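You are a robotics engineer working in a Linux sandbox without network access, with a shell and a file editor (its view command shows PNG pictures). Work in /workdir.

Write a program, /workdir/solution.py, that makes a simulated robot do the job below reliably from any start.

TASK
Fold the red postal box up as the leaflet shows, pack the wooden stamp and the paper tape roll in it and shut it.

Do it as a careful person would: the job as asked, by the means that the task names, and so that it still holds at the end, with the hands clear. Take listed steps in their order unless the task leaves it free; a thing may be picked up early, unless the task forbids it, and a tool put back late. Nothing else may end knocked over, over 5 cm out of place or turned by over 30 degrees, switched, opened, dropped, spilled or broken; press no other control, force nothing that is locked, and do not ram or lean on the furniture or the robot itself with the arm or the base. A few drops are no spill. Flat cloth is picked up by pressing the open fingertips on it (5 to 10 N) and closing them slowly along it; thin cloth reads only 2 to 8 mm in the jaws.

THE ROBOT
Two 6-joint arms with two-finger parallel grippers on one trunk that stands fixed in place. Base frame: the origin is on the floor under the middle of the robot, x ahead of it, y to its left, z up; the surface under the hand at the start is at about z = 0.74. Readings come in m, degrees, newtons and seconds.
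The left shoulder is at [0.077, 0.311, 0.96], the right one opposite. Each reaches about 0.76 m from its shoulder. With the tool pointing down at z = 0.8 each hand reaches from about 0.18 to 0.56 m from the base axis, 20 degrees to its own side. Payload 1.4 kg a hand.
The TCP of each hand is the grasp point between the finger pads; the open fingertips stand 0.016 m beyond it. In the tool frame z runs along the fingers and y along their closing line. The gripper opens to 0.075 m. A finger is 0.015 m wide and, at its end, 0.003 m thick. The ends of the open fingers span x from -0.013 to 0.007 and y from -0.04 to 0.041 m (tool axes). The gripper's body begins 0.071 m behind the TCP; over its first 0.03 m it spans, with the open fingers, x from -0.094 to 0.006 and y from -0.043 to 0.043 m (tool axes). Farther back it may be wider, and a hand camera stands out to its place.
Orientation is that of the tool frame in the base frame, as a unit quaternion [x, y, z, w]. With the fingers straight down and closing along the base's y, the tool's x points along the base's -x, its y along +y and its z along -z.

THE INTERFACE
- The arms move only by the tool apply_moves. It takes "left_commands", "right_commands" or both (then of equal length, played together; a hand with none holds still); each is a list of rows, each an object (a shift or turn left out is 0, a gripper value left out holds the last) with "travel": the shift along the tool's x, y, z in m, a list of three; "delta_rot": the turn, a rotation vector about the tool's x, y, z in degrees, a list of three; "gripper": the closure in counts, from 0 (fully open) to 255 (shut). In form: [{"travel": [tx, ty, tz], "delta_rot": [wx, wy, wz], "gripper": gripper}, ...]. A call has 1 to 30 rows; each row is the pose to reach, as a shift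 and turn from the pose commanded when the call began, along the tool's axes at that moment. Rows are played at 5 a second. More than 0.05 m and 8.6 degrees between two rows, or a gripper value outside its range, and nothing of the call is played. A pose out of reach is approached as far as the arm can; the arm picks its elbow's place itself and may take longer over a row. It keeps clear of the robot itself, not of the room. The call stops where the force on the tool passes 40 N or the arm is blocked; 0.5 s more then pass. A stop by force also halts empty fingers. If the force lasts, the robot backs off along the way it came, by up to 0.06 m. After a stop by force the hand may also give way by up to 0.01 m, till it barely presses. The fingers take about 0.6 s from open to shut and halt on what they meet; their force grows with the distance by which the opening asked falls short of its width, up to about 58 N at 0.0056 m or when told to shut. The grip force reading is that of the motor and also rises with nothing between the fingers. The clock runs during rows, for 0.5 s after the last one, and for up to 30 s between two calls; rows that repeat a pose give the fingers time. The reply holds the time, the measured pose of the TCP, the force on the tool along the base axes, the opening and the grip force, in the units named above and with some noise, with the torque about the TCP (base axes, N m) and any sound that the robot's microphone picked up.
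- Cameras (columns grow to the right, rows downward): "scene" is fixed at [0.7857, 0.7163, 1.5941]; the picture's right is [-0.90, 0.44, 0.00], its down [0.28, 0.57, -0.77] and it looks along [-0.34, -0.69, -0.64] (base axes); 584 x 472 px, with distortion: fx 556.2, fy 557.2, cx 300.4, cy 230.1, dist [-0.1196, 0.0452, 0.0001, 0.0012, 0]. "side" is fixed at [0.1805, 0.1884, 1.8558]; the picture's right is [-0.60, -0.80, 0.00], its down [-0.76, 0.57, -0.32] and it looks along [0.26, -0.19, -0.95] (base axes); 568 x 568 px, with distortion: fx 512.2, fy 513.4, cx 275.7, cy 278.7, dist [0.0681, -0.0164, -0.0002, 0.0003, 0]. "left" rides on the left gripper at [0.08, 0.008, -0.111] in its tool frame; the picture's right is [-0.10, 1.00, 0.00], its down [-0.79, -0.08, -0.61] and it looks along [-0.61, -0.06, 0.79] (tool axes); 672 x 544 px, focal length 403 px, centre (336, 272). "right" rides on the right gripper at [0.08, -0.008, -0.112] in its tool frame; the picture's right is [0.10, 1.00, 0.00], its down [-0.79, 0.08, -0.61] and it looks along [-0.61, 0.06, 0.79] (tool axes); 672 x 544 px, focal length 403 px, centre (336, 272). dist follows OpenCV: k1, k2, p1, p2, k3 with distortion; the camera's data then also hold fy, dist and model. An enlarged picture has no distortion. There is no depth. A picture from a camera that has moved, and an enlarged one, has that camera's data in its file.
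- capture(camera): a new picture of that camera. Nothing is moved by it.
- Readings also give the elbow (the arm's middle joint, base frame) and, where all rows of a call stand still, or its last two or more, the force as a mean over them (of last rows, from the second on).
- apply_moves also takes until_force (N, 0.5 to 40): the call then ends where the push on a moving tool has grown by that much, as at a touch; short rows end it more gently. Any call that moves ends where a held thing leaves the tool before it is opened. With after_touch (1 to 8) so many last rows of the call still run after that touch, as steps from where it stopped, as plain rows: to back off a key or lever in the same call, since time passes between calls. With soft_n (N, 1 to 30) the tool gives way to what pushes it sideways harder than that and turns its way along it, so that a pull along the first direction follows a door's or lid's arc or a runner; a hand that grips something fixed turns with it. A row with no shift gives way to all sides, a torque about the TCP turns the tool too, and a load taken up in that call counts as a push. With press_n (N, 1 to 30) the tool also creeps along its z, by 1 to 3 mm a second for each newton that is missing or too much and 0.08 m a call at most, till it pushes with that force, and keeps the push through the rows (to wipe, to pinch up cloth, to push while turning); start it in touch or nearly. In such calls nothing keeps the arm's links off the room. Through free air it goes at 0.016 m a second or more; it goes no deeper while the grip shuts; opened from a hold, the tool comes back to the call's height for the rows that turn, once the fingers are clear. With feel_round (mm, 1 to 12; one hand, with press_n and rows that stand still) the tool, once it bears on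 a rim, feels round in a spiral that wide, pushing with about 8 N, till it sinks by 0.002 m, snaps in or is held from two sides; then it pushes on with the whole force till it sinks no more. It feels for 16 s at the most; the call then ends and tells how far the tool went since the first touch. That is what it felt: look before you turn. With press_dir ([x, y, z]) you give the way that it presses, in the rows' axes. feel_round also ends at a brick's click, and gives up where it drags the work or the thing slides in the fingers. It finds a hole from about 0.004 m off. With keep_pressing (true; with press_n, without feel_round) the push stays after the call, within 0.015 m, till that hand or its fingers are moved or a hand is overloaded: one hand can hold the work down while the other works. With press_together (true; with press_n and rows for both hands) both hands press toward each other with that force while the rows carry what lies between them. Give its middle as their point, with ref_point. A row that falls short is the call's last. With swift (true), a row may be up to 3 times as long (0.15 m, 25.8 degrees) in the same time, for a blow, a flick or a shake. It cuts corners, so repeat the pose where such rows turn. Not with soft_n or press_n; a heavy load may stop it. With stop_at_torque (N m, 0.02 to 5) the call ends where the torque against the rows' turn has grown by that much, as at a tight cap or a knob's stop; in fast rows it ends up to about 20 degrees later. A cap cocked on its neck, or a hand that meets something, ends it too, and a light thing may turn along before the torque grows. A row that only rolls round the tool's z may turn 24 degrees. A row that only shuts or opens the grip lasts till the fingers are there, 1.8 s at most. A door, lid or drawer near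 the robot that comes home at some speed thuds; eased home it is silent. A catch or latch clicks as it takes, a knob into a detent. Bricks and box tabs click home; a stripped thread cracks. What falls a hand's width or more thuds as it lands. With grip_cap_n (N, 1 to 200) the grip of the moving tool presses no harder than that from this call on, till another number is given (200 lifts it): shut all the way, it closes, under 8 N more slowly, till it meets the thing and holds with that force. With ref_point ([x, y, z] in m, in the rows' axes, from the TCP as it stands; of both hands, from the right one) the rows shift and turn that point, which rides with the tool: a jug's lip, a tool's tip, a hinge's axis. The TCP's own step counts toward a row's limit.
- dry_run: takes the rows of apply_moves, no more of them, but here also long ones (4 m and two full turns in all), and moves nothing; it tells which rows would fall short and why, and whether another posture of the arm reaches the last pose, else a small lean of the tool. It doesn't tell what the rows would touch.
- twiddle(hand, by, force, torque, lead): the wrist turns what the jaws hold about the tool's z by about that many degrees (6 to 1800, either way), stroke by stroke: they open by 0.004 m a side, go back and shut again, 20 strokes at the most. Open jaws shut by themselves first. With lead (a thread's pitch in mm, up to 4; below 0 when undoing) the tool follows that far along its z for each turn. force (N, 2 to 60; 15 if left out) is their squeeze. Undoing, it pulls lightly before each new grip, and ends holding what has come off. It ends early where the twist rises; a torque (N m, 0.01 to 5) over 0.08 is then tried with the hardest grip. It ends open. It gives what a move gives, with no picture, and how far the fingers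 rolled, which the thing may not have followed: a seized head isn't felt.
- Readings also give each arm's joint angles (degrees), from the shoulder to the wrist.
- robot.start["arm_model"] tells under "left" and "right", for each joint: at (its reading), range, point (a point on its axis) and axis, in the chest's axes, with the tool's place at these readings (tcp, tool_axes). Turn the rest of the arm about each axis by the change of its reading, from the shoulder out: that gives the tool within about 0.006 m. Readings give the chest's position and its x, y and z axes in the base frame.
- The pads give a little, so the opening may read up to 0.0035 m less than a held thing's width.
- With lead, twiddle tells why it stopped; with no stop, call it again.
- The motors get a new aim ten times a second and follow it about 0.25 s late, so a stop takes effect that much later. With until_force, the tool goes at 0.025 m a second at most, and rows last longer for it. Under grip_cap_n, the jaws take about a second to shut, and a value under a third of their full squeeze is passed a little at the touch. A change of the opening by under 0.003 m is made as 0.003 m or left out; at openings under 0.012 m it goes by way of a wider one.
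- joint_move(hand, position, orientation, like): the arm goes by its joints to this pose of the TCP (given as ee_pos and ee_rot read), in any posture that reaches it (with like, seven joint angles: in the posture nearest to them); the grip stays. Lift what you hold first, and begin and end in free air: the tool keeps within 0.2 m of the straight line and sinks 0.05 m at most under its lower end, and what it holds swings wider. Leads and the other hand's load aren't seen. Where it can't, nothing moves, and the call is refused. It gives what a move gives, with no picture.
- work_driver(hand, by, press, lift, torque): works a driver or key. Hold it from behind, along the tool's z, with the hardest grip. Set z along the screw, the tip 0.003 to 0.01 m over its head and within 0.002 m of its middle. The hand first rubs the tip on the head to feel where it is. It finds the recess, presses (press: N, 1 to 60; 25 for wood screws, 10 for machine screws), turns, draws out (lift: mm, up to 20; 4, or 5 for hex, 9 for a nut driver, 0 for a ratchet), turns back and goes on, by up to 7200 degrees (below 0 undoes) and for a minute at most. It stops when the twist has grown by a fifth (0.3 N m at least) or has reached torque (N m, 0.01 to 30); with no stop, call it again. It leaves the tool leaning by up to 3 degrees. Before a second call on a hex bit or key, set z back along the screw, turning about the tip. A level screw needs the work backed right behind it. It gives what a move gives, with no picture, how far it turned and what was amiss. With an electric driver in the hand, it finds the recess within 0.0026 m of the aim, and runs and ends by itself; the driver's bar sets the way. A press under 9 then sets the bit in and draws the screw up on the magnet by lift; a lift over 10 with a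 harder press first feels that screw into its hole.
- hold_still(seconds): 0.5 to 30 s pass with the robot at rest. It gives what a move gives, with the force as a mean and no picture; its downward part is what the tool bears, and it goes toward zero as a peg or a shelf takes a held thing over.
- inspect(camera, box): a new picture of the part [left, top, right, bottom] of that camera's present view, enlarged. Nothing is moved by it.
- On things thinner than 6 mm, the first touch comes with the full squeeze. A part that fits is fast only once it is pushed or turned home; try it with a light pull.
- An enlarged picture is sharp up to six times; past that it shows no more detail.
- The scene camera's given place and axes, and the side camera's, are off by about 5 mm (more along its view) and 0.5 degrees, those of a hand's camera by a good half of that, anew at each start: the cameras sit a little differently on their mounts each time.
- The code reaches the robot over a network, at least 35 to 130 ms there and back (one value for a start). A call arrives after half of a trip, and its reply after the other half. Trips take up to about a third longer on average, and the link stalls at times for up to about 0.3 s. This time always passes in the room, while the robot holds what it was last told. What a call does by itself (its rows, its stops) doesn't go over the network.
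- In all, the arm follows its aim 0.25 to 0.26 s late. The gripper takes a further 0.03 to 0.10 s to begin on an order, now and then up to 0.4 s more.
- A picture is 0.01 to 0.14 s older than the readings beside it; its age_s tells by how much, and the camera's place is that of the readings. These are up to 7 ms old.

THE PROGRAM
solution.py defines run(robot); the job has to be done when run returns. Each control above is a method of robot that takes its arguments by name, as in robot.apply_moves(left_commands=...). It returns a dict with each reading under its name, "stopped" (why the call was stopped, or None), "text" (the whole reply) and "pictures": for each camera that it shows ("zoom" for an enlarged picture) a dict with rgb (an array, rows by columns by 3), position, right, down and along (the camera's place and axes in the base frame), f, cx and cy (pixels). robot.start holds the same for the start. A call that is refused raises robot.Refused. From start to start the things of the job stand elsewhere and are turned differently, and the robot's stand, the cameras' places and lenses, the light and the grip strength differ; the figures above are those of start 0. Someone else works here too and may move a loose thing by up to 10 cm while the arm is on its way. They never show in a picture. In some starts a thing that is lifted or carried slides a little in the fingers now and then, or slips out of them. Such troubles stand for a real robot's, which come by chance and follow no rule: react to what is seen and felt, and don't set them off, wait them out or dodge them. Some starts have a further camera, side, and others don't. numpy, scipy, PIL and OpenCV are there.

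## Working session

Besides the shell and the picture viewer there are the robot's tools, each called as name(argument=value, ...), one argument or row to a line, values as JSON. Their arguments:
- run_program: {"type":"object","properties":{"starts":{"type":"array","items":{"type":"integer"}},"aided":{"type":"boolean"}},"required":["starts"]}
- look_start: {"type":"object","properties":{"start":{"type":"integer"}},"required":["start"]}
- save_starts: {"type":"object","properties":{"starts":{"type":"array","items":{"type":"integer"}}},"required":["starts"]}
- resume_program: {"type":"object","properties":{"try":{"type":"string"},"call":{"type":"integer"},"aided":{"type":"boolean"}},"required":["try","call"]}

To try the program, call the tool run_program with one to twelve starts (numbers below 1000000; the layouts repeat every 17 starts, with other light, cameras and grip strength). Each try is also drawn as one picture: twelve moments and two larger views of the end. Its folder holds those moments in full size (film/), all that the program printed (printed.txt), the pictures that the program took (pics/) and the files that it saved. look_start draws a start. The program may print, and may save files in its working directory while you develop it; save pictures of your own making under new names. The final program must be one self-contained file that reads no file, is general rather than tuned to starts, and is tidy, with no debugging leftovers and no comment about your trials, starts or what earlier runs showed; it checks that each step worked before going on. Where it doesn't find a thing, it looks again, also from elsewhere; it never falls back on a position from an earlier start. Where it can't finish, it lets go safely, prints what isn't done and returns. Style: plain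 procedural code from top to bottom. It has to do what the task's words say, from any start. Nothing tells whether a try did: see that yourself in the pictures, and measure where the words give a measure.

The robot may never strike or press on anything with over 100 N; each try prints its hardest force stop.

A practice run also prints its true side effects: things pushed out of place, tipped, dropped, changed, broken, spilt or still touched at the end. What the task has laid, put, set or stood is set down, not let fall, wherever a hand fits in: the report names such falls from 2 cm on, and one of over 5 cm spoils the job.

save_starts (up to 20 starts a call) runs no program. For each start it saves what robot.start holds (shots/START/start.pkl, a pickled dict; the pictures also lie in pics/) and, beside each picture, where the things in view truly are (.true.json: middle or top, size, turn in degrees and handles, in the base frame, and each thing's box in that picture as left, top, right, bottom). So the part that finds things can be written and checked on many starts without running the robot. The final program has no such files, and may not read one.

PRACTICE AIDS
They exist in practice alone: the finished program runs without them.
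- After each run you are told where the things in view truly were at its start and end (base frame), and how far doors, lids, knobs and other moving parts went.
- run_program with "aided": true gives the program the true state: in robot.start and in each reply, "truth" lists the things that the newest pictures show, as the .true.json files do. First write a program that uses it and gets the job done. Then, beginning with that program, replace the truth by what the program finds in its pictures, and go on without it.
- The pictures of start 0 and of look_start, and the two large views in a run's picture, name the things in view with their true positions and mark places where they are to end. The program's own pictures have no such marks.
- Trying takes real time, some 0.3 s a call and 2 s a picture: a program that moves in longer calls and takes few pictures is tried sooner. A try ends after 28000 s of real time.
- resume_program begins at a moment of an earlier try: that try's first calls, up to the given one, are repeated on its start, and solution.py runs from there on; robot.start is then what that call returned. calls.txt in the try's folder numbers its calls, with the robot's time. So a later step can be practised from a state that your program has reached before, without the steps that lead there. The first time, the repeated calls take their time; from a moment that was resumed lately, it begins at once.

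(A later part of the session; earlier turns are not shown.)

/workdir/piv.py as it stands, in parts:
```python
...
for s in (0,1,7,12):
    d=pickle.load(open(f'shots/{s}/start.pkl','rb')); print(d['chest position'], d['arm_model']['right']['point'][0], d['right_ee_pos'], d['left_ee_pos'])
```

```bash
cd /workdir; cat > cams.py <<'E'
import json,glob,numpy as np,pickle
for s in range(34):
    th={}
    for f in glob.glob(f'shots/{s}/pics/*.true.json'):
        for t in json.load(open(f))['things']: th[t['name']]=t
    d=pickle.load(open(f'shots/{s}/start.pkl','rb'))
    b=th['red postal box']; P=d['pictures']
    print(s,b['centre'][:2],b['yaw']+90,'scene',P['scene']['position'].round(2),round(P['scene']['f']),'side',P['side']['position'].round(2),round(P['side']['f']), round(P['left']['f']), th['wooden stamp']['centre'][:2], th['paper tape roll']['centre'][:2])
print(P['scene'].keys(), P['left'].keys())
E
python3 cams.py
```

```text
0 [0.389, -0.012] -7.0 scene [0.79 0.72 1.59] 556 side [0.18 0.19 1.86] 512 403 [0.374, 0.184] [0.388, -0.258]
1 [0.317, -0.007] -2.0 scene [0.12 0.69 1.83] 575 side [ 0.17 -0.18  1.74] 544 403 [0.302, 0.176] [0.316, -0.282]
2 [0.414, 0.011] 13.0 scene [0.32 0.67 1.63] 574 side [0.16 0.02 1.79] 398 403 [0.42, 0.211] [0.343, -0.265]
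3 [0.332, 0.022] -11.0 scene [0.08 0.67 1.37] 492 side [0.15 0.02 1.72] 524 403 [0.303, 0.279] [0.363, -0.186]
4 [0.45, -0.014] 18.0 scene [-0.07  0.82  1.56] 575 side [ 0.37 -0.08  1.8 ] 564 403 [0.509, 0.265] [0.497, -0.227]
5 [0.375, -0.004] 10.0 scene [0.2 0.6 1.4] 575 side [0.27 0.02 1.72] 480 403 [0.376, 0.194] [0.403, -0.221]
6 [0.399, -0.035] 16.0 scene [0.81 0.8  1.41] 546 side [0.25 0.16 1.82] 491 403 [0.409, 0.202] [0.395, -0.272]
7 [0.345, -0.131] 16.0 scene [0.63 0.58 1.4 ] 456 side [ 0.28 -0.28  1.74] 473 403 [0.348, 0.16] [0.344, -0.333]
8 [0.364, -0.018] -13.0 scene [0.01 1.12 1.96] 575 side [ 0.15 -0.12  1.71] 546 403 [0.376, 0.206] [0.413, -0.249]
9 [0.446, -0.043] -13.0 scene [0.14 0.46 1.7 ] 504 side [ 0.41 -0.18  2.24] 766 403 [0.469, 0.207] [0.451, -0.231]
10 [0.394, 0.025] 17.0 scene [0.08 0.66 1.37] 575 side [ 0.37 -0.08  1.75] 447 403 [0.403, 0.278] [0.442, -0.165]
11 [0.365, -0.066] -8.0 scene [0.77 0.53 1.33] 471 side [ 0.25 -0.16  1.77] 613 403 [0.341, 0.121] [0.344, -0.369]
12 [0.376, -0.19] 10.0 scene [0.7  0.45 1.49] 480 side [ 0.2  -0.17  1.73] 497 403 [0.394, 0.104] [0.38, -0.372]
13 [0.439, 0.011] -7.0 scene [0.24 0.64 1.67] 575 side [0.35 0.06 1.91] 458 403 [0.509, 0.242] [0.52, -0.21]
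14 [0.296, 0.003] 1.0 scene [0.2  0.65 1.38] 561 side [ 0.19 -0.2   1.73] 457 403 [0.328, 0.205] [0.352, -0.279]
15 [0.456, -0.052] 21.0 scene [0.06 0.98 2.03] 575 side [ 0.3  -0.21  1.74] 487 403 [0.41, 0.122] [0.394, -0.327]
16 [0.377, -0.122] -37.0 scene [0.82 0.3  1.54] 508 side [ 0.13 -0.17  1.75] 734 403 [0.347, 0.123] [0.34, -0.365]
17 [0.389, -0.012] -7.0 scene [0.7  0.44 1.6 ] 445 side [-0.04 -0.06  2.04] 766 403 [0.374, 0.184] [0.388, -0.258]
18 [0.317, -0.007] -2.0 scene [0.13 0.63 1.36] 469 side [ 0.22 -0.25  1.74] 532 403 [0.302, 0.176] [0.316, -0.282]
19 [0.414, 0.011] 13.0 scene [0.38 0.56 1.51] 501 side [ 0.54 -0.14  1.73] 605 403 [0.42, 0.211] [0.343, -0.265]
20 [0.332, 0.022] -11.0 scene [0.44 1.07 2.11] 575 side [0.12 0.08 1.77] 410 403 [0.303, 0.279] [0.363, -0.186]
21 [0.45, -0.014] 18.0 scene [0.29 0.62 1.42] 503 side [ 0.37 -0.06  1.72] 514 403 [0.509, 0.265] [0.497, -0.227]
22 [0.375, -0.004] 10.0 scene [0.18 0.51 1.5 ] 548 side [ 0.17 -0.17  2.05] 764 403 [0.376, 0.194] [0.404, -0.221]
23 [0.399, -0.035] 16.0 scene [-0.17  1.56  2.09] 575 side [ 0.35 -0.2   1.8 ] 458 403 [0.409, 0.202] [0.395, -0.272]
24 [0.345, -0.131] 16.0 scene [0.78 0.36 1.54] 446 side [ 0.23 -0.17  1.75] 473 403 [0.348, 0.16] [0.344, -0.333]
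25 [0.364, -0.018] -13.0 scene [ 0.81 -0.4   1.5 ] 457 side [0.32 0.15 1.76] 483 403 [0.376, 0.206] [0.413, -0.249]
26 [0.446, -0.043] -13.0 scene [0.04 0.41 1.67] 444 side [ 0.03 -0.14  2.16] 766 403 [0.469, 0.207] [0.451, -0.231]
27 [0.394, 0.025] 17.0 scene [0.13 0.89 1.71] 575 side [ 0.22 -0.18  1.7 ] 471 403 [0.403, 0.278] [0.442, -0.165]
28 [0.365, -0.066] -8.0 scene [-0.19  0.26  1.35] 575 side [ 0.05 -0.48  2.04] 693 403 [0.341, 0.121] [0.344, -0.369]
29 [0.376, -0.19] 10.0 scene [0.35 0.6  1.55] 575 side [0.07 0.31 2.06] 766 403 [0.394, 0.104] [0.38, -0.372]
30 [0.439, 0.011] -7.0 scene [ 0.1  -0.46  1.68] 564 side [0.35 0.14 1.9 ] 471 403 [0.509, 0.242] [0.52, -0.21]
31 [0.296, 0.003] 1.0 scene [0.69 0.5  1.66] 509 side [0.18 0.03 1.82] 470 403 [0.328, 0.204] [0.352, -0.279]
32 [0.456, -0.052] 21.0 scene [0.36 0.59 1.39] 489 side [ 0.27 -0.21  1.79] 499 403 [0.41, 0.122] [0.394, -0.327]
33 [0.377, -0.122] -37.0 scene [0.66 0.44 1.51] 496 side [-0.02 -0.31  2.05] 766 403 [0.347, 0.123] [0.34, -0.365]
dict_keys(['position', 'right', 'down', 'along', 'f', 'cx', 'cy', 'fy', 'dist', 'model', 'age_s', 'rgb']) dict_keys(['position', 'right', 'down', 'along', 'f', 'cx', 'cy', 'age_s', 'rgb'])
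```

```bash
mkdir -p /workdir/dev; cd /workdir/dev; cat > kin.py <<'E'
import numpy as np
from scipy.spatial.transform import Rotation

HANDS = ("left", "right")
JOINTS = [0, 1, 3, 4, 5, 6]
ARM = {}


def unit(v):
    v = np.asarray(v, float)
    return v / np.linalg.norm(v)


def rot(vec):
    x, y, z = vec
    a = (x * x + y * y + z * z) ** 0.5
    if a < 1e-12:
        return np.eye(3)
    k = np.array([[0, -z, y], [z, 0, -x], [-y, x, 0]]) / a
    return np.eye(3) + np.sin(a) * k + (1 - np.cos(a)) * (k @ k)


def turn(axis, degrees):
    return rot(unit(axis) * np.radians(degrees))


def rotvec(R):
    w = np.array([R[2, 1] - R[1, 2], R[0, 2] - R[2, 0], R[1, 0] - R[0, 1]]) / 2
    s, c = np.linalg.norm(w), (np.trace(R) - 1) / 2
    if s < 1e-4:
        return w if c > 0 else Rotation.from_matrix(R).as_rotvec()
    return w * np.arctan2(s, c) / s


def pose(p=(0, 0, 0), R=None):
    T = np.eye(4)
    T[:3, 3] = p
    if R is not None:
        T[:3, :3] = R
    return T


def inv(T):
    return pose(-T[:3, :3].T @ T[:3, 3], T[:3, :3].T)


def apply(T, pts):
    return np.asarray(pts, float) @ T[:3, :3].T + T[:3, 3]


def load_arms(start):
    chest = np.array(start["chest position"], float)
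    for h in HANDS:
        m = start["arm_model"][h]
        axes = Rotation.from_matrix(np.array(m["tool_axes"]).T).as_matrix()
        ARM[h] = dict(at=np.radians(m["at"])[JOINTS], range=np.radians(m["range"])[JOINTS],
                      point=np.array(m["point"])[JOINTS] + chest,
                      axis=np.array([unit(m["axis"][j]) for j in JOINTS]),
                      tool=pose(np.array(m["tcp"]) + chest, axes))


def forward(h, q):
    """Tool pose, joint points and joint axes at joint angles q."""
    arm = ARM[h]
    R, p = np.eye(3), np.zeros(3)
    points, axes = np.empty((6, 3)), np.empty((6, 3))
    for j in range(6):
        points[j], axes[j] = R @ arm["point"][j] + p, R @ arm["axis"][j]
        R = R @ rot(arm["axis"][j] * (q[j] - arm["at"][j]))
        p = points[j] - R @ arm["point"][j]
    return pose(p, R) @ arm["tool"], points, axes


def jacobian(T, points, axes):
    return np.vstack([np.cross(axes, T[:3, 3] - points).T, axes.T])


def inverse(h, T, q, steps=30):
    """Joint angles for tool pose T, found from q, and by how much (m) they miss it."""
    q = np.array(q, float)
    lo, hi = ARM[h]["range"].T
    w = np.array([1, 1, 1, 0.2, 0.2, 0.2])
    for _ in range(steps):
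        F, points, axes = forward(h, q)
        e = np.r_[T[:3, 3] - F[:3, 3], rotvec(T[:3, :3] @ F[:3, :3].T)] * w
        if np.linalg.norm(e) < 1e-5:
            break
        J = jacobian(F, points, axes) * w[:, None]
        dq = np.linalg.solve(J.T @ J + 1e-5 * np.eye(6), J.T @ e)
        q = np.clip(q + dq * min(1, 0.5 / (np.abs(dq).max() + 1e-9)), lo, hi)
    return q, np.linalg.norm(e)


def read_pose(r, h):
    return pose(r[h + "_ee_pos"], Rotation.from_quat(r[h + "_ee_rot"]).as_matrix())


def read_joints(r, h):
    return np.radians(r[h + "_joint angles"])[JOINTS]


def frame(z, x):
    """Orientation with its z along z and its x as near to x as it can be."""
    z = unit(z)
    x = unit(np.asarray(x, float) - z * np.dot(x, z))
    return np.column_stack([x, np.cross(z, x), z])


def blend(A, B, t):
    return pose(A[:3, 3] + t * (B[:3, 3] - A[:3, 3]), rot(t * rotvec(B[:3, :3] @ A[:3, :3].T)) @ A[:3, :3])
E
cat > rig.py <<'E'
import pickle, copy, os, glob
import numpy as np
from kin import *

S = {}
LOG = []
_f = []

def log(*a):
    if not _f: _f.append(open('log.txt', 'a'))
    s = ' '.join(np.array2string(x, precision=4, suppress_small=True, max_line_width=200) if isinstance(x, np.ndarray) else (f'{x:.4g}' if isinstance(x, float) else str(x)) for x in a)
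    _f[0].write(f"[{S.get('n',0)}] " + s + '\n'); _f[0].flush()

def short(n): return ''.join(w[0] for w in n.replace('red postal box', '').split()) or 'box'

def truth(r=None):
    r = r or S['r']
    return {t['name'].replace('red postal box ', ''): t for t in r.get('truth', [])}

def tline(r=None):
    th = truth(r)
    out = []
    for n, t in th.items():
        if 'now' in t:
            if abs(t['now']) > 0.5: out.append(f"{n.replace('left ','L').replace('right ','R').replace(' ','')}={t['now']:.0f}")
        elif n == 'red postal box': out.append(f"box={t['centre']},{t['yaw']+90:.0f},t{t['tilt']}")
    return ' '.join(out)

def begin(robot, resume=None):
    S['robot'] = robot
    if resume:
        d = glob.glob(f'/workdir/runs/{resume[0]:03d}_*')[0]
        st = pickle.load(open(f'{d}/st/{resume[1]}.pkl', 'rb'))
        S.update(st['S']); ARM.update(st['ARM'])
        S['r'] = robot.start
        os.makedirs('st', exist_ok=True)
        return
    r = robot.start
    load_arms(r)
    S.update(r=r, n=0, cmd={h: read_pose(r, h) for h in HANDS}, grip={h: 0 for h in HANDS}, start={k: v for k, v in r.items()})
    os.makedirs('st', exist_ok=True)
    snap()

def snap():
    d = {k: v for k, v in S.items() if k not in ('robot', 'start')}
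    d['r'] = {k: v for k, v in S['r'].items() if k != 'pictures'}
    pickle.dump(dict(S=d, ARM=ARM), open(f"st/{S['n']}.pkl", 'wb'))

def call(name, **kw):
    S['n'] += 1
    r = getattr(S['robot'], name)(**kw)
    if 'left_ee_pos' in r: S['r'] = r
    else: S['r'] = dict(S['r'], truth=r.get('truth', []))
    if r.get('stopped'): log('STOPPED', r['stopped'])
    for k in r:
        if 'sound' in k or 'heard' in k or 'micro' in k: log('SOUND', k, r[k])
    snap()
    return r

def picture(cam, box=None):
    r = call('inspect', camera=cam, box=[int(b) for b in box]) if box is not None else call('capture', camera=cam)
    return r['pictures']['zoom' if box is not None else cam]

def meas(h): return read_pose(S['r'], h)

def play(paths, grips=None, **kw):
    """paths: hand -> list of absolute commanded poses, one per row."""
    n = max(len(p) for p in paths.values())
    for a in range(0, n, 30):
        args = {}
        last = {}
        for h, p in paths.items():
            C = S['cmd'][h]
            rows = []
            for i in range(a, min(n, a + 30)):
                T = p[min(i, len(p) - 1)]
                D = inv(C) @ T
                row = dict(travel=[float(x) for x in D[:3, 3]], delta_rot=[float(x) for x in np.degrees(rotvec(D[:3, :3]))])
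                if grips and h in grips:
                    g = grips[h]
                    row['gripper'] = int(g[min(i, len(g) - 1)] if np.ndim(g) else g)
                    S['grip'][h] = row['gripper']
                rows.append(row)
            last[h] = T
            args[h + '_commands'] = rows
        S['cmd'].update(last)
        r = call('apply_moves', **args, **kw)
        if r.get('stopped'):
            for h in paths: S['cmd'][h] = meas(h)
            snap()
            return r
    return r

def steps_between(A, B, step, ang):
    return int(max(1, np.ceil(np.linalg.norm(B[:3, 3] - A[:3, 3]) / step - 1e-6), np.ceil(np.degrees(np.linalg.norm(rotvec(B[:3, :3] @ A[:3, :3].T))) / ang - 1e-6)))

def go(left=None, right=None, grips=None, step=0.03, ang=8, hold=0, **kw):
    """Each of left/right: a pose or list of waypoints (equal length)."""
    tg = {h: (list(t) if isinstance(t, (list, tuple)) else [t]) for h, t in (('left', left), ('right', right)) if t is not None}
    paths = {h: [] for h in tg}
    prev = {h: S['cmd'][h] for h in tg}
    for k in range(max(len(t) for t in tg.values())):
        nxt = {h: t[min(k, len(t) - 1)] for h, t in tg.items()}
        n = max(steps_between(prev[h], nxt[h], step, ang) for h in tg)
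        for h in tg: paths[h] += [blend(prev[h], nxt[h], (i + 1) / n) for i in range(n)]
        prev = nxt
    for h in tg: paths[h] += [paths[h][-1]] * hold
    return play(paths, grips, **kw)

def err(h):
    M, C = meas(h), S['cmd'][h]
    return np.r_[(M[:3, 3] - C[:3, 3]) * 1000, np.degrees(rotvec(M[:3, :3] @ C[:3, :3].T))].round(1)
E
cd ..; cat > solution.py <<'E'
import sys; sys.path.insert(0,'/workdir/dev')
from rig import *
def run(robot):
    begin(robot)
    D=[]
    c=np.array([0.389,-0.012,0.74])
    park={'left':pose([0.30,0.42,0.97],frame([0,0,-1],[-1,0,0])),'right':pose([0.30,-0.42,0.97],frame([0,0,-1],[-1,0,0]))}
    for h,s in (('right',-1),('left',1)):
        o='left' if h=='right' else 'right'
        go(**{o:park[o]})
        for (dp,z,x) in [((0,0.05,0.14),(0,0,-1),(-1,0,0)),((0,0.05,0.07),(0,0,-1),(-1,0,0)),((-0.08,0.02,0.07),(0,0,-1),(-1,0,0)),((0.08,0.02,0.07),(0,0,-1),(-1,0,0)),((0,0.05,0.07),(0,0,-1),(-1,0,0)),
                         ((0,0.12,0.07),(0,0,-1),(-0.5,1,0)),((0,0.12,0.07),(0,-0.5,-1),(0,1,0)),((0,0.12,0.07),(0,-1,-1),(0,1,1)),((0,0.12,0.07),(0,-0.5,-1),(0,1,0)),((0,0.05,0.07),(0,0,-1),(-1,0,0)),((0,0.08,0.09),(0,-0.6,-1),(-1,0,0)),((0,0.0,0.09),(0.4,0,-1),(-1,0,0))]:
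            m=np.array([1,s,1])
            T=pose(c+np.array(dp)*m,frame(np.array(z)*m,np.array(x)*m))
            q,e=inverse(h,T,read_joints(S['r'],h))
            go(**{h:T},hold=2)
            p=picture(h)
            log(h,'ik',np.degrees(q).round(0),round(e,4),'err',err(h),'F',S['r'][h+'_contact_force'],'dq',np.degrees(read_joints(S['r'],h)-q).round(1))
            D.append(dict(h=h,pic=p,r={k:v for k,v in S['r'].items() if k!='pictures'},cmd=T))
    pickle.dump(D,open('D.pkl','wb'))
E
```

```text
(no output)
```

run_program(
  starts=[0],
  aided=true,
)

```text
start 0: the program ran to its end; ended at 62 s after 50 calls; force stops 0; side effects: none; picture: runs/005_start0/film.png
truly, at the start (base frame, m): red postal box middle [0.389, -0.012, 0.741], turned -97.0 degrees; wooden stamp middle [0.374, 0.184, 0.749], turned -5.0 degrees; red postal box inside top [0.391, -0.012, 0.743], turned -97.0 degrees; paper tape roll middle [0.388, -0.258, 0.749], turned 84.0 degrees; red postal box right side middle [0.375, -0.117, 0.741], turned to -0.0 degrees (shut 90.0, open 0.0); red postal box right front ear middle [0.281, -0.104, 0.741], turned to -0.0 degrees (shut 90.0, open 0.0); red postal box right back ear middle [0.467, -0.128, 0.741], turned to 0.0 degrees (shut 90.0, open 0.0); red postal box front wall middle [0.296, 0.0, 0.741], turned to -0.0 degrees (shut 90.0, open 0.0); red postal box wall top middle [0.269, 0.003, 0.741], turned to -0.0 degrees (shut 90.0, open 0.0); red postal box back wall middle [0.481, -0.024, 0.741], turned to -0.0 degrees (shut 90.0, open 0.0); red postal box right lid wing middle [0.559, -0.13, 0.741], turned to 0.0 degrees (shut 90.0, open 0.0); red postal box inner wall middle [0.242, 0.007, 0.741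], turned to 0.0 degrees (shut 90.0, open 0.0); red postal box lid middle [0.569, -0.035, 0.741], turned to 0.0 degrees (shut 90.0, open 0.0); red postal box left side middle [0.402, 0.093, 0.741], turned to -0.0 degrees (shut 90.0, open 0.0); red postal box left front ear middle [0.308, 0.105, 0.741], turned to -0.0 degrees (shut 90.0, open 0.0); red postal box left back ear middle [0.494, 0.081, 0.741], turned to 0.0 degrees (shut 90.0, open 0.0)
truly, at the end (base frame, m): red postal box middle [0.389, -0.012, 0.741], turned -97.0 degrees; wooden stamp middle [0.374, 0.184, 0.749], turned -5.0 degrees; red postal box inside top [0.391, -0.012, 0.743], turned -97.0 degrees; paper tape roll middle [0.388, -0.258, 0.749], turned 84.0 degrees; red postal box front wall middle [0.296, 0.0, 0.741], turned to -0.0 degrees (shut 90.0, open 0.0); red postal box left side middle [0.402, 0.093, 0.741], turned to -0.0 degrees (shut 90.0, open 0.0); red postal box back wall middle [0.481, -0.024, 0.741], turned to -0.0 degrees (shut 90.0, open 0.0); red postal box wall top middle [0.269, 0.003, 0.741], turned to -0.0 degrees (shut 90.0, open 0.0); red postal box right side middle [0.375, -0.117, 0.741], turned to -0.0 degrees (shut 90.0, open 0.0); red postal box left front ear middle [0.308, 0.105, 0.741], turned to -0.0 degrees (shut 90.0, open 0.0); red postal box inner wall middle [0.242, 0.007, 0.741], turned to 0.0 degrees (shut 90.0, open 0.0); red postal box right front ear middle [0.281, -0.104, 0.741], turned to -0.0 degrees (shut 90.0, open 0.0); red postal box left back ear middle [0.494, 0.081, 0.741], turned to 0.0 degrees (shut 90.0, open 0.0); red postal box right back ear middle [0.467, -0.128, 0.741], turned to 0.0 degrees (shut 90.0, open 0.0); red postal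 box lid middle [0.569, -0.035, 0.741], turned to 0.0 degrees (shut 90.0, open 0.0); red postal box left lid wing middle [0.584, 0.059, 0.741], turned to 0.0 degrees (shut 90.0, open 0.0)
truly, parts that move: red postal box right side turns from 90 (shut) to 0 (open) degrees: -0 at the start, -0 to -0 on the way, -0 at the end; red postal box right front ear turns from 90 (shut) to 0 (open) degrees: -0 at the start, -0 to -0 on the way, -0 at the end; red postal box right back ear turns from 90 (shut) to 0 (open) degrees: 0 at the start, 0 to 0 on the way, 0 at the end; red postal box front wall turns from 90 (shut) to 0 (open) degrees: -0 at the start, -0 to -0 on the way, -0 at the end; red postal box wall top turns from 90 (shut) to 0 (open) degrees: -0 at the start, -0 to -0 on the way, -0 at the end; red postal box back wall turns from 90 (shut) to 0 (open) degrees: -0 at the start, -0 to -0 on the way, -0 at the end; red postal box right lid wing turns from 90 (shut) to 0 (open) degrees: 0 at the start, 0 to 0 on the way, 0 at the end; red postal box inner wall turns from 90 (shut) to 0 (open) degrees: 0 at the start, 0 to 0 on the way, 0 at the end
```

```bash
cd /workdir; d=$(ls -d runs/* | tail -1); cat $d/log.txt; cat > sheet.py <<'E'
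import sys,glob
from PIL import Image, ImageDraw
# sheet.py out cols width files...
out,cols,w=sys.argv[1],int(sys.argv[2]),int(sys.argv[3]); fs=sys.argv[4:]
ims=[Image.open(f).convert('RGB') for f in fs]
h=max(int(m.size[1]*w/m.size[0]) for m in ims)
W=Image.new('RGB',(w*min(cols,len(ims)),h*((len(ims)+cols-1)//cols)))
for i,(m,f) in enumerate(zip(ims,fs)):
    m=m.resize((w,int(m.size[1]*w/m.size[0])),Image.LANCZOS); ImageDraw.Draw(m).text((3,3),f.split('/')[-1][:-4],fill=(255,255,0),stroke_width=1,stroke_fill=(0,0,0)); W.paste(m,((i%cols)*w,(i//cols)*h))
W.save(out)
E
python3 sheet.py pics/a.png 4 400 $(ls $d/pics/*right.png | tail -12)
```

```text
[3] right ik [33. 41. 72. 67. 90. 33.] 0 err [-0.7 -0.9  4.4  0.7  0.2  0. ] F [-2.1, -2.4, -0.9] dq [-0.3 -0.8  0.3  0.3 -0.7 -0.4]
[5] right ik [33. 46. 80. 54. 90. 33.] 0 err [ 1.3  1.5  8.7  1.  -0.3  0. ] F [0.1, 0.5, 1.6] dq [-0.2 -1.2 -0.1  0.5 -0.7 -0.3]
[7] right ik [42. 36. 96. 47. 90. 42.] 0 err [-2.  -0.7 -3.1  0.   1.4  0.1] F [1.7, 1.7, -1.2] dq [-0.3  0.8 -0.3  0.5 -0.9 -0.4]
[9] right ik [31. 75. 23. 82. 90. 31.] 0 err [-0.2  3.1  0.8  0.7  0.1 -0.3] F [-3.8, -1.0, -0.5] dq [ 0.1  0.  -0.2 -0.  -0.7  0.5]
[11] right ik [33. 46. 80. 54. 90. 33.] 0 err [-1.3  0.8 -4.4  0.3  0.9  0.1] F [3.2, 1.1, -0.8] dq [-0.1  0.7 -0.2  0.  -0.7 -0.3]
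[13] right ik [ 31.  38.  93.  48.  90. -33.] 0 err [-3.   2.  -4.9 -0.3  0.9 -0.2] F [2.7, 2.0, 0.8] dq [ 0.3  1.  -0.4  0.2 -0.2  0.6]
[15] right ik [ 22.  26. 113.  30.  66. -66.] 0 err [-1.7 -1.1 -5.4 -1.2  1.1 -0.4] F [1.9, 0.1, -0.8] dq [ 0.3  1.2 -0.5  0.6  0.7  0.6]
[17] right ik [ 37.   8. 146. -10.  91. -95.] 0.1495 err [ 0.9  0.2  1.8  0.8 -0.2 -0.2] F [-1.4, -3.6, 0.6] dq [  6.1  55.7 -82.9  91.9  26.8  55.9]
[19] right ik [ 22.  26. 113.  30.  66. -66.] 0 err [-1.3 -0.5 -4.6 -1.   0.8 -0.2] F [2.4, 0.7, -0.8] dq [ 0.3  1.  -0.4  0.4  0.6  0.5]
[21] right ik [33. 46. 80. 54. 90. 33.] 0 err [ 1.5 -1.3  3.1  0.7 -0.3  0.1] F [-3.2, -1.9, -0.7] dq [-0.3 -0.9  0.7 -0.6 -0.4 -0.5]
[23] right ik [ 18.  34. 102.  33.  61.  21.] 0 err [-2.3 -1.4 -5.2 -0.9  1.  -0.2] F [2.8, 1.4, -1.4] dq [ 0.1  0.7 -0.2  0.6  0.7  0.2]
[25] right ik [ 43.  35.  93.  36. 105.  41.] 0 err [ 0.5  0.6  4.3  0.7 -0.5  0.6] F [-1.4, -1.9, 0.6] dq [-0.1 -1.1  0.8 -0.7 -0.4 -0.6]
[28] left ik [35. 45. 66. 70. 90. 35.] 0 err [ 0.8 -0.4  3.4 -0.8 -0.3 -0.3] F [-3.3, 2.0, -1.0] dq [-0.2 -0.6  0.2 -0.3 -0.5 -0.5]
[30] left ik [35. 49. 75. 57. 90. 35.] 0 err [ 1.1 -1.   9.9 -0.7 -0.2 -0.2] F [0.6, 0.1, 1.7] dq [-0.2 -1.  -0.6  1.  -0.5 -0.4]
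[32] left ik [45. 40. 91. 50. 90. 45.] 0 err [-1.6  4.4 -0.6  0.3  1.1 -0.5] F [2.0, -1.4, 0.2] dq [-0.5  0.2 -0.   0.8 -0.6 -0.9]
[34] left ik [33. 91.  2. 88. 90. 33.] 0.0114 err [-12.6  -5.4   4.6  -0.9  -0.7   0.1] F [-3.6, 1.3, 1.0] dq [  1.1 -14.2  17.5  -5.1  -0.3   1.2]
[36] left ik [35. 49. 75. 57. 90. 35.] 0 err [-14.4   0.2  -5.9   0.2   1.   -0.2] F [2.2, -2.1, -1.3] dq [ 0.9 -1.2  3.8 -1.7 -0.4  0.6]
[38] left ik [ 34.  41.  89.  50.  90. -30.] 0 err [-16.6  -1.3  -4.8   0.5   1.    0.2] F [1.7, -1.7, 0.2] dq [ 1.4 -1.1  3.2 -1.  -0.2  1.6]
[40] left ik [ 25.  27. 111.  29.  66. -62.] 0 err [-14.5   0.1  -4.8   1.    0.6   0.3] F [1.6, -0.7, -1.2] dq [ 1.3 -1.3  3.  -1.4  0.9  1.6]
[42] left ik [ 42.  11. 146. -12.  95. -94.] 0.1659 err [-12.3  -0.6   1.8  -1.3   0.    0.1] F [-2.1, 2.6, 1.4] dq [  4.6  55.4 -87.6  98.6  21.3  57.3]
[44] left ik [ 25.  27. 111.  29.  66. -62.] 0 err [-14.3   0.4  -4.7   1.2   0.6   0.2] F [2.1, -0.3, -0.8] dq [ 1.3 -1.3  3.  -1.3  1.1  1.5]
[46] left ik [35. 49. 75. 57. 90. 35.] 0 err [-12.2   0.5   2.9  -0.8  -0.2  -0.2] F [-3.2, 3.1, -0.4] dq [ 0.7 -3.1  4.9 -2.4 -0.5  0.4]
[48] left ik [ 21.  35. 101.  32.  61.  25.] 0 err [-15.1   1.4  -6.2   0.9   0.6   0.2] F [2.6, -0.8, -0.2] dq [ 0.9 -1.6  4.  -2.   0.9  0.9]
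[50] left ik [ 45.  39.  87.  39. 105.  43.] 0 err [-13.9   1.2   2.5  -0.7  -0.1  -0.5] F [-2.1, 2.6, 0.2] dq [ 1.1 -2.9  4.3 -1.8 -0.3  0.6]
```

View /workdir/pics/a.png

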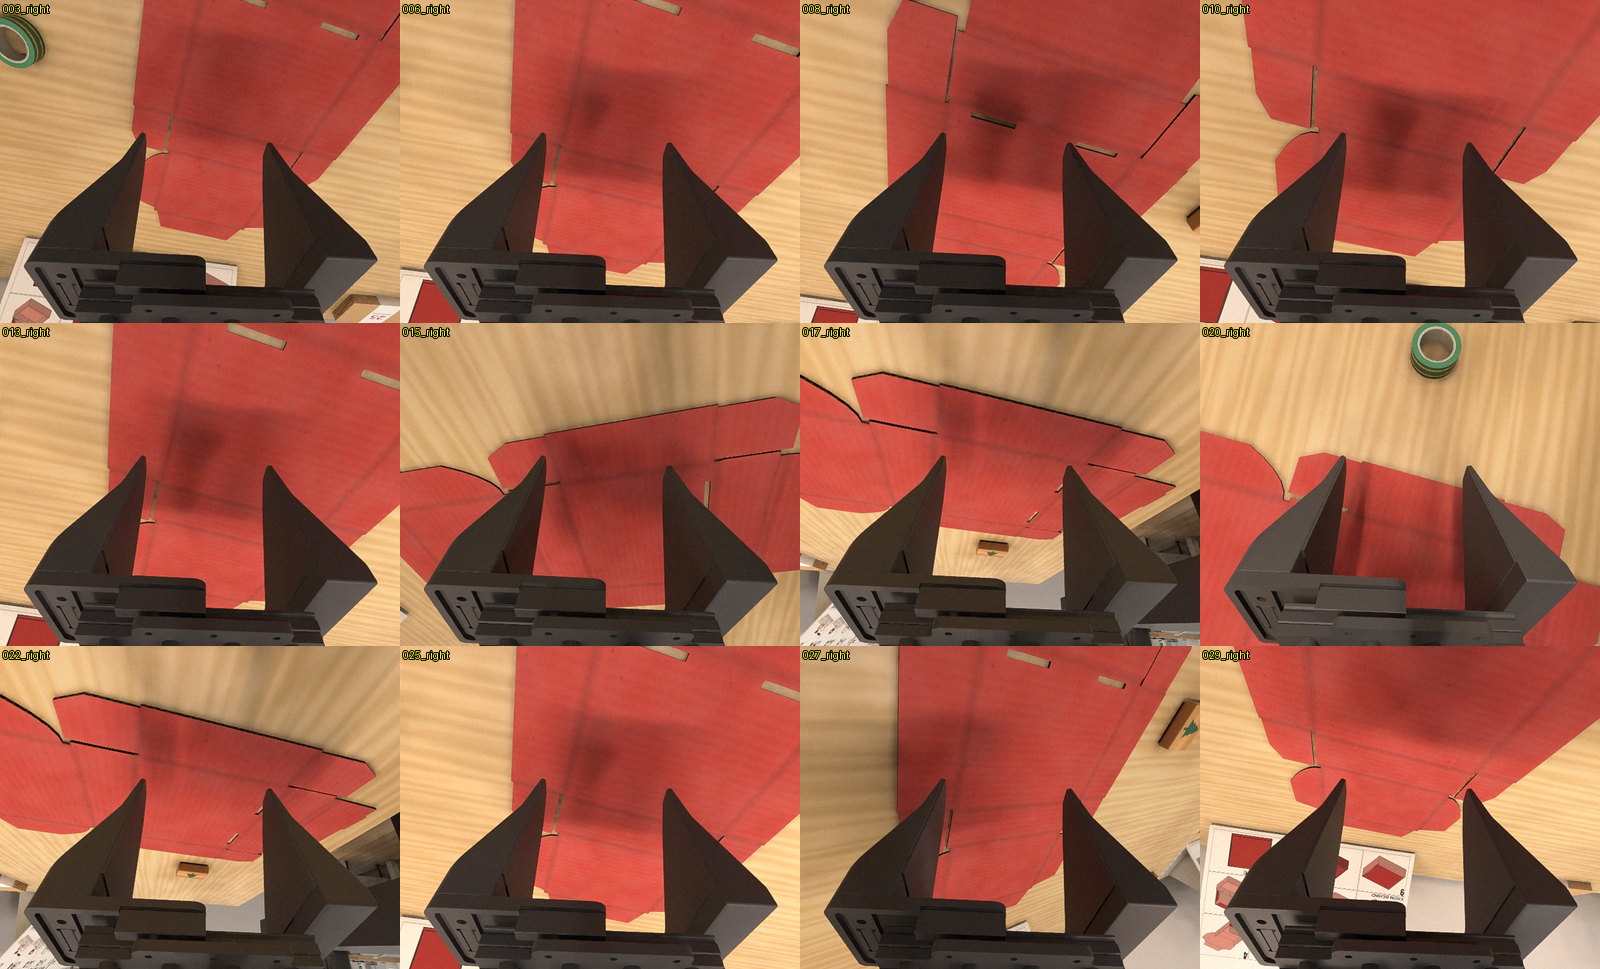

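```bash
cd /workdir/dev; cat > model.py <<'E'
import cv2
import numpy as np
from kin import *

HALF = 0.0014


def blank():
    """Panels of the blank, lying flat: name -> parent, hinge point, hinge axis, outline (mm; x to the lid, y to the left)."""
    def both(half):
        return half + [(x, -y) for x, y in half[::-1]]
    panels = {
        "base": (None, (0, 0), (0, 1), both([(-69.2, 81.6), (69.2, 81.6)])),
        "front": ("base", (-69.2, 0), (0, 1), both([(-117.1, 82.4), (-75, 82.4), (-69.2, 81.2)])),
        "top": ("front", (-117.1, 0), (0, 1), both([(-123.8, 78.1), (-117.1, 78.3)])),
        "inner": ("top", (-123.8, 0), (0, 1), both([(-168.4, 26.5), (-171.2, 29), (-171.2, 60), (-168.4, 62.5), (-168.4, 75.3), (-123.8, 78.1)])),
        "back": ("base", (69.2, 0), (0, -1), both([(69.2, 81), (117.1, 81)])),
        "lid": ("back", (117.1, 0), (0, -1), both([(117.1, 77.2), (243.8, 77.2)])),
        "flap": ("lid", (243.8, 0), (0, -1), both([(243.8, 71.6), (283.2, 60)])),
    }
    for h, s in (("left", 1), ("right", -1)):
        def own(pts):
            return [(x, s * y) for x, y in pts[::s]]
        panels[h + " side"] = ("base", (0, s * 81.6), (s, 0), own([(-66, 128.4), (66, 128.4), (66, 81.6), (-66, 81.6)]))
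        panels[h + " front ear"] = (h + " side", (-65.7, 0), (0, 1), own([(-124.5, 116.4), (-105, 126.6), (-66, 126.6), (-66, 84), (-124.5, 84)]))
        panels[h + " back ear"] = (h + " side", (65.7, 0), (0, -1), own([(66, 126.6), (101, 126.6), (120.5, 116.4), (120.5, 84), (66, 84)]))
        panels[h + " wing"] = ("lid", (0, s * 76.8), (s, 0), own([(122.8, 76.8), (124.4, 84), (129.5, 92), (138, 100), (150, 107.7), (166, 116), (222, 116), (236.8, 76.8)]))
    return {n: (p, np.array([*o, 0]) / 1000 + [0, 0, HALF], np.array([*a, 0.0]), np.array(pts) / 1000) for n, (p, o, a, pts) in panels.items()}


PANELS = blank()
NAMES = list(PANELS)
SLOTS = [np.array([(-64.5, a), (-59.8, a), (-59.8, b), (-64.5, b)]) / 1000 for a, b in ((26.6, 63), (-63, -26.6))]


def panel_poses(angles):
    """Where each panel's flat place has gone, in the box's frame, with the creases at these angles (degrees)."""
    poses = {}
    for n, (parent, origin, axis, _) in PANELS.items():
        R = turn(axis, angles.get(n, 0.0))
        poses[n] = poses[parent] @ pose(origin - R @ origin, R) if parent else np.eye(4)
    return poses


def inside(poly, pts):
    a, b = poly, np.roll(poly, -1, 0)
    x, y = pts[:, :1], pts[:, 1:2]
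    dy = np.where(b[:, 1] == a[:, 1], 1e-12, b[:, 1] - a[:, 1])
    return (((a[:, 1] > y) != (b[:, 1] > y)) & (x < a[:, 0] + (y - a[:, 1]) * (b[:, 0] - a[:, 0]) / dy)).sum(1) % 2 == 1


def rim_samples(spacing=0.003):
    """Points along the cut edges of the blank: panel number, flat place, outward normal."""
    rows = []
    for i, n in enumerate(NAMES):
        for poly in [PANELS[n][3]] + (SLOTS if n == "base" else []):
            for a, b in zip(poly, np.roll(poly, -1, 0)):
                k = max(1, int(np.linalg.norm(b - a) / spacing))
                d = unit(b - a)
                rows += [(i, *(a + (b - a) * (j + 0.5) / k), -d[1], d[0]) for j in range(k)]
    rows = np.array(rows)
    beyond = rows[:, 1:3] + 0.0007 * rows[:, 3:5]
    joined = np.any([inside(PANELS[n][3], beyond) for n in NAMES], 0) & ~np.any([inside(s, beyond) for s in SLOTS], 0)
    return rows, joined


RIM, JOINED = rim_samples()


def camera_pose(pic):
    return pose(pic["position"], Rotation.from_matrix(np.column_stack([pic["right"], pic["down"], pic["along"]])).as_matrix())


def project(pic, pts):
    """Pixels of points given in the camera's frame."""
    z = np.maximum(pts[..., 2], 1e-3)
    x, y = pts[..., 0] / z, pts[..., 1] / z
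    if "dist" in pic:
        k1, k2, p1, p2, k3 = pic["dist"]
        r2 = np.minimum(x * x + y * y, 1.0)
        g = 1 + r2 * (k1 + r2 * (k2 + r2 * k3))
        x, y = x * g + 2 * p1 * x * y + p2 * (r2 + 2 * x * x), y * g + p1 * (r2 + 2 * y * y) + 2 * p2 * x * y
    return np.stack([pic["f"] * x + pic["cx"] - 0.5, pic.get("fy", pic["f"]) * y + pic["cy"] - 0.5], -1)


def sample(img, px):
    return cv2.remap(img, px[..., 0].astype(np.float32), px[..., 1].astype(np.float32), cv2.INTER_LINEAR, borderMode=cv2.BORDER_REPLICATE)


def redness(rgb):
    """About 1 on the red card, 0 elsewhere; and a mask of the dark grey robot."""
    f = cv2.GaussianBlur(rgb.astype(np.float32), (0, 0), 0.6)
    r, g, b = f[..., 0], f[..., 1], f[..., 2]
    red = np.clip(((r - g) - (g - b)) / (r + 25), -0.2, 0.7)
    grey = ((r - g) < 0.25 * r + 3) & (f.max(2) < 110) & ((r - b) < 25)
    grey = cv2.dilate(cv2.morphologyEx(grey.astype(np.uint8), cv2.MORPH_OPEN, np.ones((9, 9))), np.ones((5, 5)))
    return red, grey


def fit_flat(pic, box_in_cam, reaches=(40, 24, 12, 6, 4, 4), sigma=(0.02, 0.1)):
    red, grey = redness(pic["rgb"])
    rim = RIM[~JOINED]
    P = np.c_[rim[:, 1:3], np.full(len(rim), 2 * HALF)]
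    N = np.c_[rim[:, 3:5], np.zeros(len(rim))]
    T, T0 = box_in_cam.copy(), box_in_cam
    H, W = red.shape
    for reach in reaches:
        C = apply(T, P)
        px = project(pic, C)
        tang = project(pic, apply(T, P + 1e-4 * np.cross([0, 0, 1], N))) - px
        out = project(pic, apply(T, P + 1e-4 * N)) - px
        n = np.c_[tang[:, 1], -tang[:, 0]]
        n *= (np.sign((n * out).sum(1)) / (np.linalg.norm(n, axis=1) + 1e-12))[:, None]
        s = np.arange(-reach - 3, reach + 3.01, 0.5)
        line = px[:, None] + s[None, :, None] * n[:, None]
        v = sample(red, line)
        bad = (sample(grey.astype(np.float32), line) > 0) | (line[..., 0] < 1) | (line[..., 1] < 1) | (line[..., 0] > W - 2) | (line[..., 1] > H - 2)
        d = np.zeros_like(v)
        d[:, 3:-3] = v[:, :-6] - v[:, 6:]
        d[cv2.dilate(bad.astype(np.uint8), np.ones((1, 9))) > 0] = 0
        k = np.argmax(d * np.exp(-0.5 * (s / reach) ** 2), 1).clip(1, len(s) - 2)
        i = np.arange(len(k))
        a, b, c = d[i, k - 1], d[i, k], d[i, k + 1]
        off = s[k] + 0.25 * np.clip((a - c) / np.minimum(a - 2 * b + c, -1e-6), -1, 1)
        ok = (b > 0.18) & (C[:, 2] > 0.03) & ~bad[:, len(s) // 2]
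        target = px + off[:, None] * n
        if ok.sum() < 8:
            return T, 0, 9, target[ok]
        for _ in range(4):
            C = apply(T, P[ok])
            p0 = project(pic, C)
            res = ((target[ok] - p0) * n[ok]).sum(1)
            mid = np.array([0, 0, 0.15])
            J = np.stack([((project(pic, C + 1e-5 * (e if j < 3 else np.cross(e, C - mid))) - p0) * n[ok]).sum(1) / 1e-5
                          for j, e in enumerate(np.r_[np.eye(3), np.eye(3)])], 1)
            w = 1 / (1 + (res / (reach / 5)) ** 2) / (reach / 3) ** 2
            D = T @ inv(T0)
            prior = np.diag(np.repeat(1 / np.array(sigma) ** 2, 3))
            x = np.r_[apply(D, mid) - mid, rotvec(D[:3, :3])]
            dx = np.linalg.solve(J.T @ (J * w[:, None]) + prior, J.T @ (w * res) - prior @ x)
            R = rot(dx[3:])
            T = pose(mid - R @ mid + dx[:3], R) @ T
    return T, int(ok.sum()), float(np.median(np.abs(res))), target[ok]


def draw(pic, T, angles={}, pts=None, img=None, col=(0, 255, 255)):
    im = np.ascontiguousarray(pic["rgb"][..., ::-1]) if img is None else img
    poses = panel_poses(angles)
    for n in NAMES:
        for poly in [PANELS[n][3]] + (SLOTS if n == "base" else []):
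            for a, b in zip(poly, np.roll(poly, -1, 0)):
                C = apply(T @ poses[n], [[*a, 2 * HALF], [*b, 2 * HALF]])
                if C[:, 2].min() > 0.02:
                    p = (project(pic, C) * 8).round().astype(int)
                    cv2.line(im, tuple(map(int, p[0])), tuple(map(int, p[1])), col, 1, cv2.LINE_AA, 3)
    if pts is not None:
        for p in pts: cv2.circle(im, tuple(int(x) for x in (p * 8).round()), 10, (255, 0, 0), -1, cv2.LINE_AA, 3)
    return im
E
cd ..; cat > e1.py <<'E'
import sys; sys.path.insert(0,'/workdir/dev')
from model import *
import pickle,time
D=pickle.load(open(sys.argv[1],'rb'))
B=pose([0.389,-0.012,0.74],turn([0,0,1],-7.3))
ims=[]
for d in D:
    h=d['h']; pic=d['pic']; C=camera_pose(pic); M=read_pose(d['r'],h)
    t=time.time()
    T,n,res,pts=fit_flat(pic,inv(C)@B)
    Ct=B@inv(T); X=inv(M)@C; Mt=Ct@inv(X)
    print(h,n,round(res,2),'dp',((Mt[:3,3]-M[:3,3])*1000).round(1),'dr',np.degrees(rotvec(Mt[:3,:3]@M[:3,:3].T)).round(1),'q',d['r'][h+'_joint angles'],round(time.time()-t,2))
    ims.append(cv2.resize(draw(pic,T,pts=pts),(504,408),interpolation=cv2.INTER_AREA))
print(X)
cv2.imwrite('pics/a.png',np.vstack([np.hstack(ims[i:i+3]) for i in (0,6)]))
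E
python3 e1.py runs/005_start0/D.pkl
```

```text
right 308 0.13 dp [-0.9 -5.7 -5.4] dr [-4.2 -2.1  2.6] q [32.2, 40.3, 0.0, 71.8, 67.7, 89.3, 32.2] 0.12
right 217 0.15 dp [ 0.  -6.5 -5.4] dr [-4.2 -2.1  2.6] q [32.3, 44.5, 0.0, 80.0, 54.8, 89.3, 32.3] 0.08
right 251 0.27 dp [ 3.1 -7.9 -7.3] dr [-3.9 -2.8  2.8] q [42.2, 37.2, 0.0, 96.0, 47.8, 89.1, 42.1] 0.06
right 242 0.17 dp [-6.2 -5.6 -8.1] dr [-4.2 -1.7  2.9] q [30.7, 75.4, 0.0, 22.8, 81.6, 89.3, 31.1] 0.05
right 179 0.16 dp [-0.1 -6.7 -6.1] dr [-4.1 -2.1  2.7] q [32.4, 46.4, 0.0, 79.9, 54.3, 89.3, 32.3] 0.05
right 229 0.25 dp [ 7.1 -2.6 -1.4] dr [-4.1 -1.8  3. ] q [31.1, 39.1, 0.0, 93.1, 48.7, 89.8, -32.1] 0.06
right 326 0.26 dp [ 7.8 -0.3 -7.3] dr [-4.2 -1.8  2.1] q [22.3, 27.2, 0.0, 112.6, 30.8, 66.2, -65.1] 0.05
right 144 0.15 dp [13.9  2.9  5.4] dr [-2.6 -1.9  4. ] q [43.1, 63.9, 0.0, 63.4, 82.4, 117.9, -39.1] 0.05
right 327 0.3 dp [ 7.6 -0.3 -7.4] dr [-4.2 -1.8  2.1] q [22.3, 27.0, 0.0, 112.7, 30.6, 66.1, -65.2] 0.05
right 207 0.16 dp [ 0.8 -6.2 -5.4] dr [-4.1 -2.2  2.5] q [32.2, 44.8, 0.0, 80.8, 53.7, 89.6, 32.1] 0.05
right 269 0.16 dp [ -2.9  -1.4 -13.2] dr [-4.5 -1.9  1.9] q [18.3, 34.3, 0.0, 102.3, 33.9, 61.4, 21.2] 0.05
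right 322 0.18 dp [ 1.5 -6.6 -5.7] dr [-4.5 -2.7  1.5] q [43.0, 34.0, 0.0, 93.9, 34.8, 104.3, 40.4] 0.05
left 394 0.16 dp [-0.8  4.2  3.4] dr [-0.1  1.2  1.9] q [34.9, 43.9, 0.0, 65.8, 69.6, 89.5, 34.6] 0.05
left 274 0.18 dp [-0.9  4.5  4.4] dr [-0.1  1.3  1.9] q [34.9, 47.6, 0.0, 74.1, 57.7, 89.5, 34.7] 0.05
left 218 0.23 dp [1.  5.8 3.3] dr [0.4 1.5 2. ] q [44.4, 39.8, 0.0, 90.8, 50.4, 89.4, 44.0] 0.05
left 223 0.21 dp [-4.7  5.4  0.3] dr [0.2 2.  1.7] q [33.9, 76.5, 0.0, 19.5, 82.9, 89.7, 34.0] 0.05
left 235 0.21 dp [-0.5  4.7  3.8] dr [0.  1.6 2. ] q [36.0, 47.4, 0.0, 78.5, 55.0, 89.6, 35.7] 0.05
left 254 0.18 dp [-2.1  4.8  3.3] dr [-0.3  1.5  1.7] q [34.9, 39.5, 0.0, 92.3, 49.3, 89.8, -28.3] 0.05
left 326 0.25 dp [-2.2  7.3  1.7] dr [-0.5  1.9  1.3] q [26.8, 26.2, 0.0, 114.0, 28.0, 67.1, -60.4] 0.05
left 182 0.24 dp [1.2 5.1 2.2] dr [-0.1  0.2  2.7] q [46.3, 66.4, 0.0, 58.3, 86.2, 115.9, -36.3] 0.05
left 327 0.24 dp [-2.1  7.5  1.8] dr [-0.5  1.9  1.3] q [26.8, 26.2, 0.0, 114.0, 28.1, 67.3, -60.5] 0.05
left 255 0.22 dp [-0.2  4.7  4.1] dr [-0.1  1.3  2. ] q [35.8, 45.5, 0.0, 79.6, 54.3, 89.5, 35.5] 0.05
left 295 0.18 dp [-2.1  5.   5.3] dr [-0.3  1.9  1.3] q [22.3, 33.1, 0.0, 104.7, 30.3, 62.3, 25.5] 0.05
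left 298 0.13 dp [-2.3  7.  -0.8] dr [0.  1.5 1.3] q [46.4, 35.7, 0.0, 91.5, 36.7, 105.0, 43.8] 0.06
[[-9.70328034e-02 -7.86849995e-01 -6.09468391e-01  7.93138019e-02]
 [ 9.95280816e-01 -7.61854498e-02 -6.00988787e-02  8.28155909e-03]
 [ 8.56178879e-04 -6.12423760e-01  7.90529193e-01 -1.11766796e-01]
 [ 0.00000000e+00  0.00000000e+00  0.00000000e+00  1.00000000e+00]]
```

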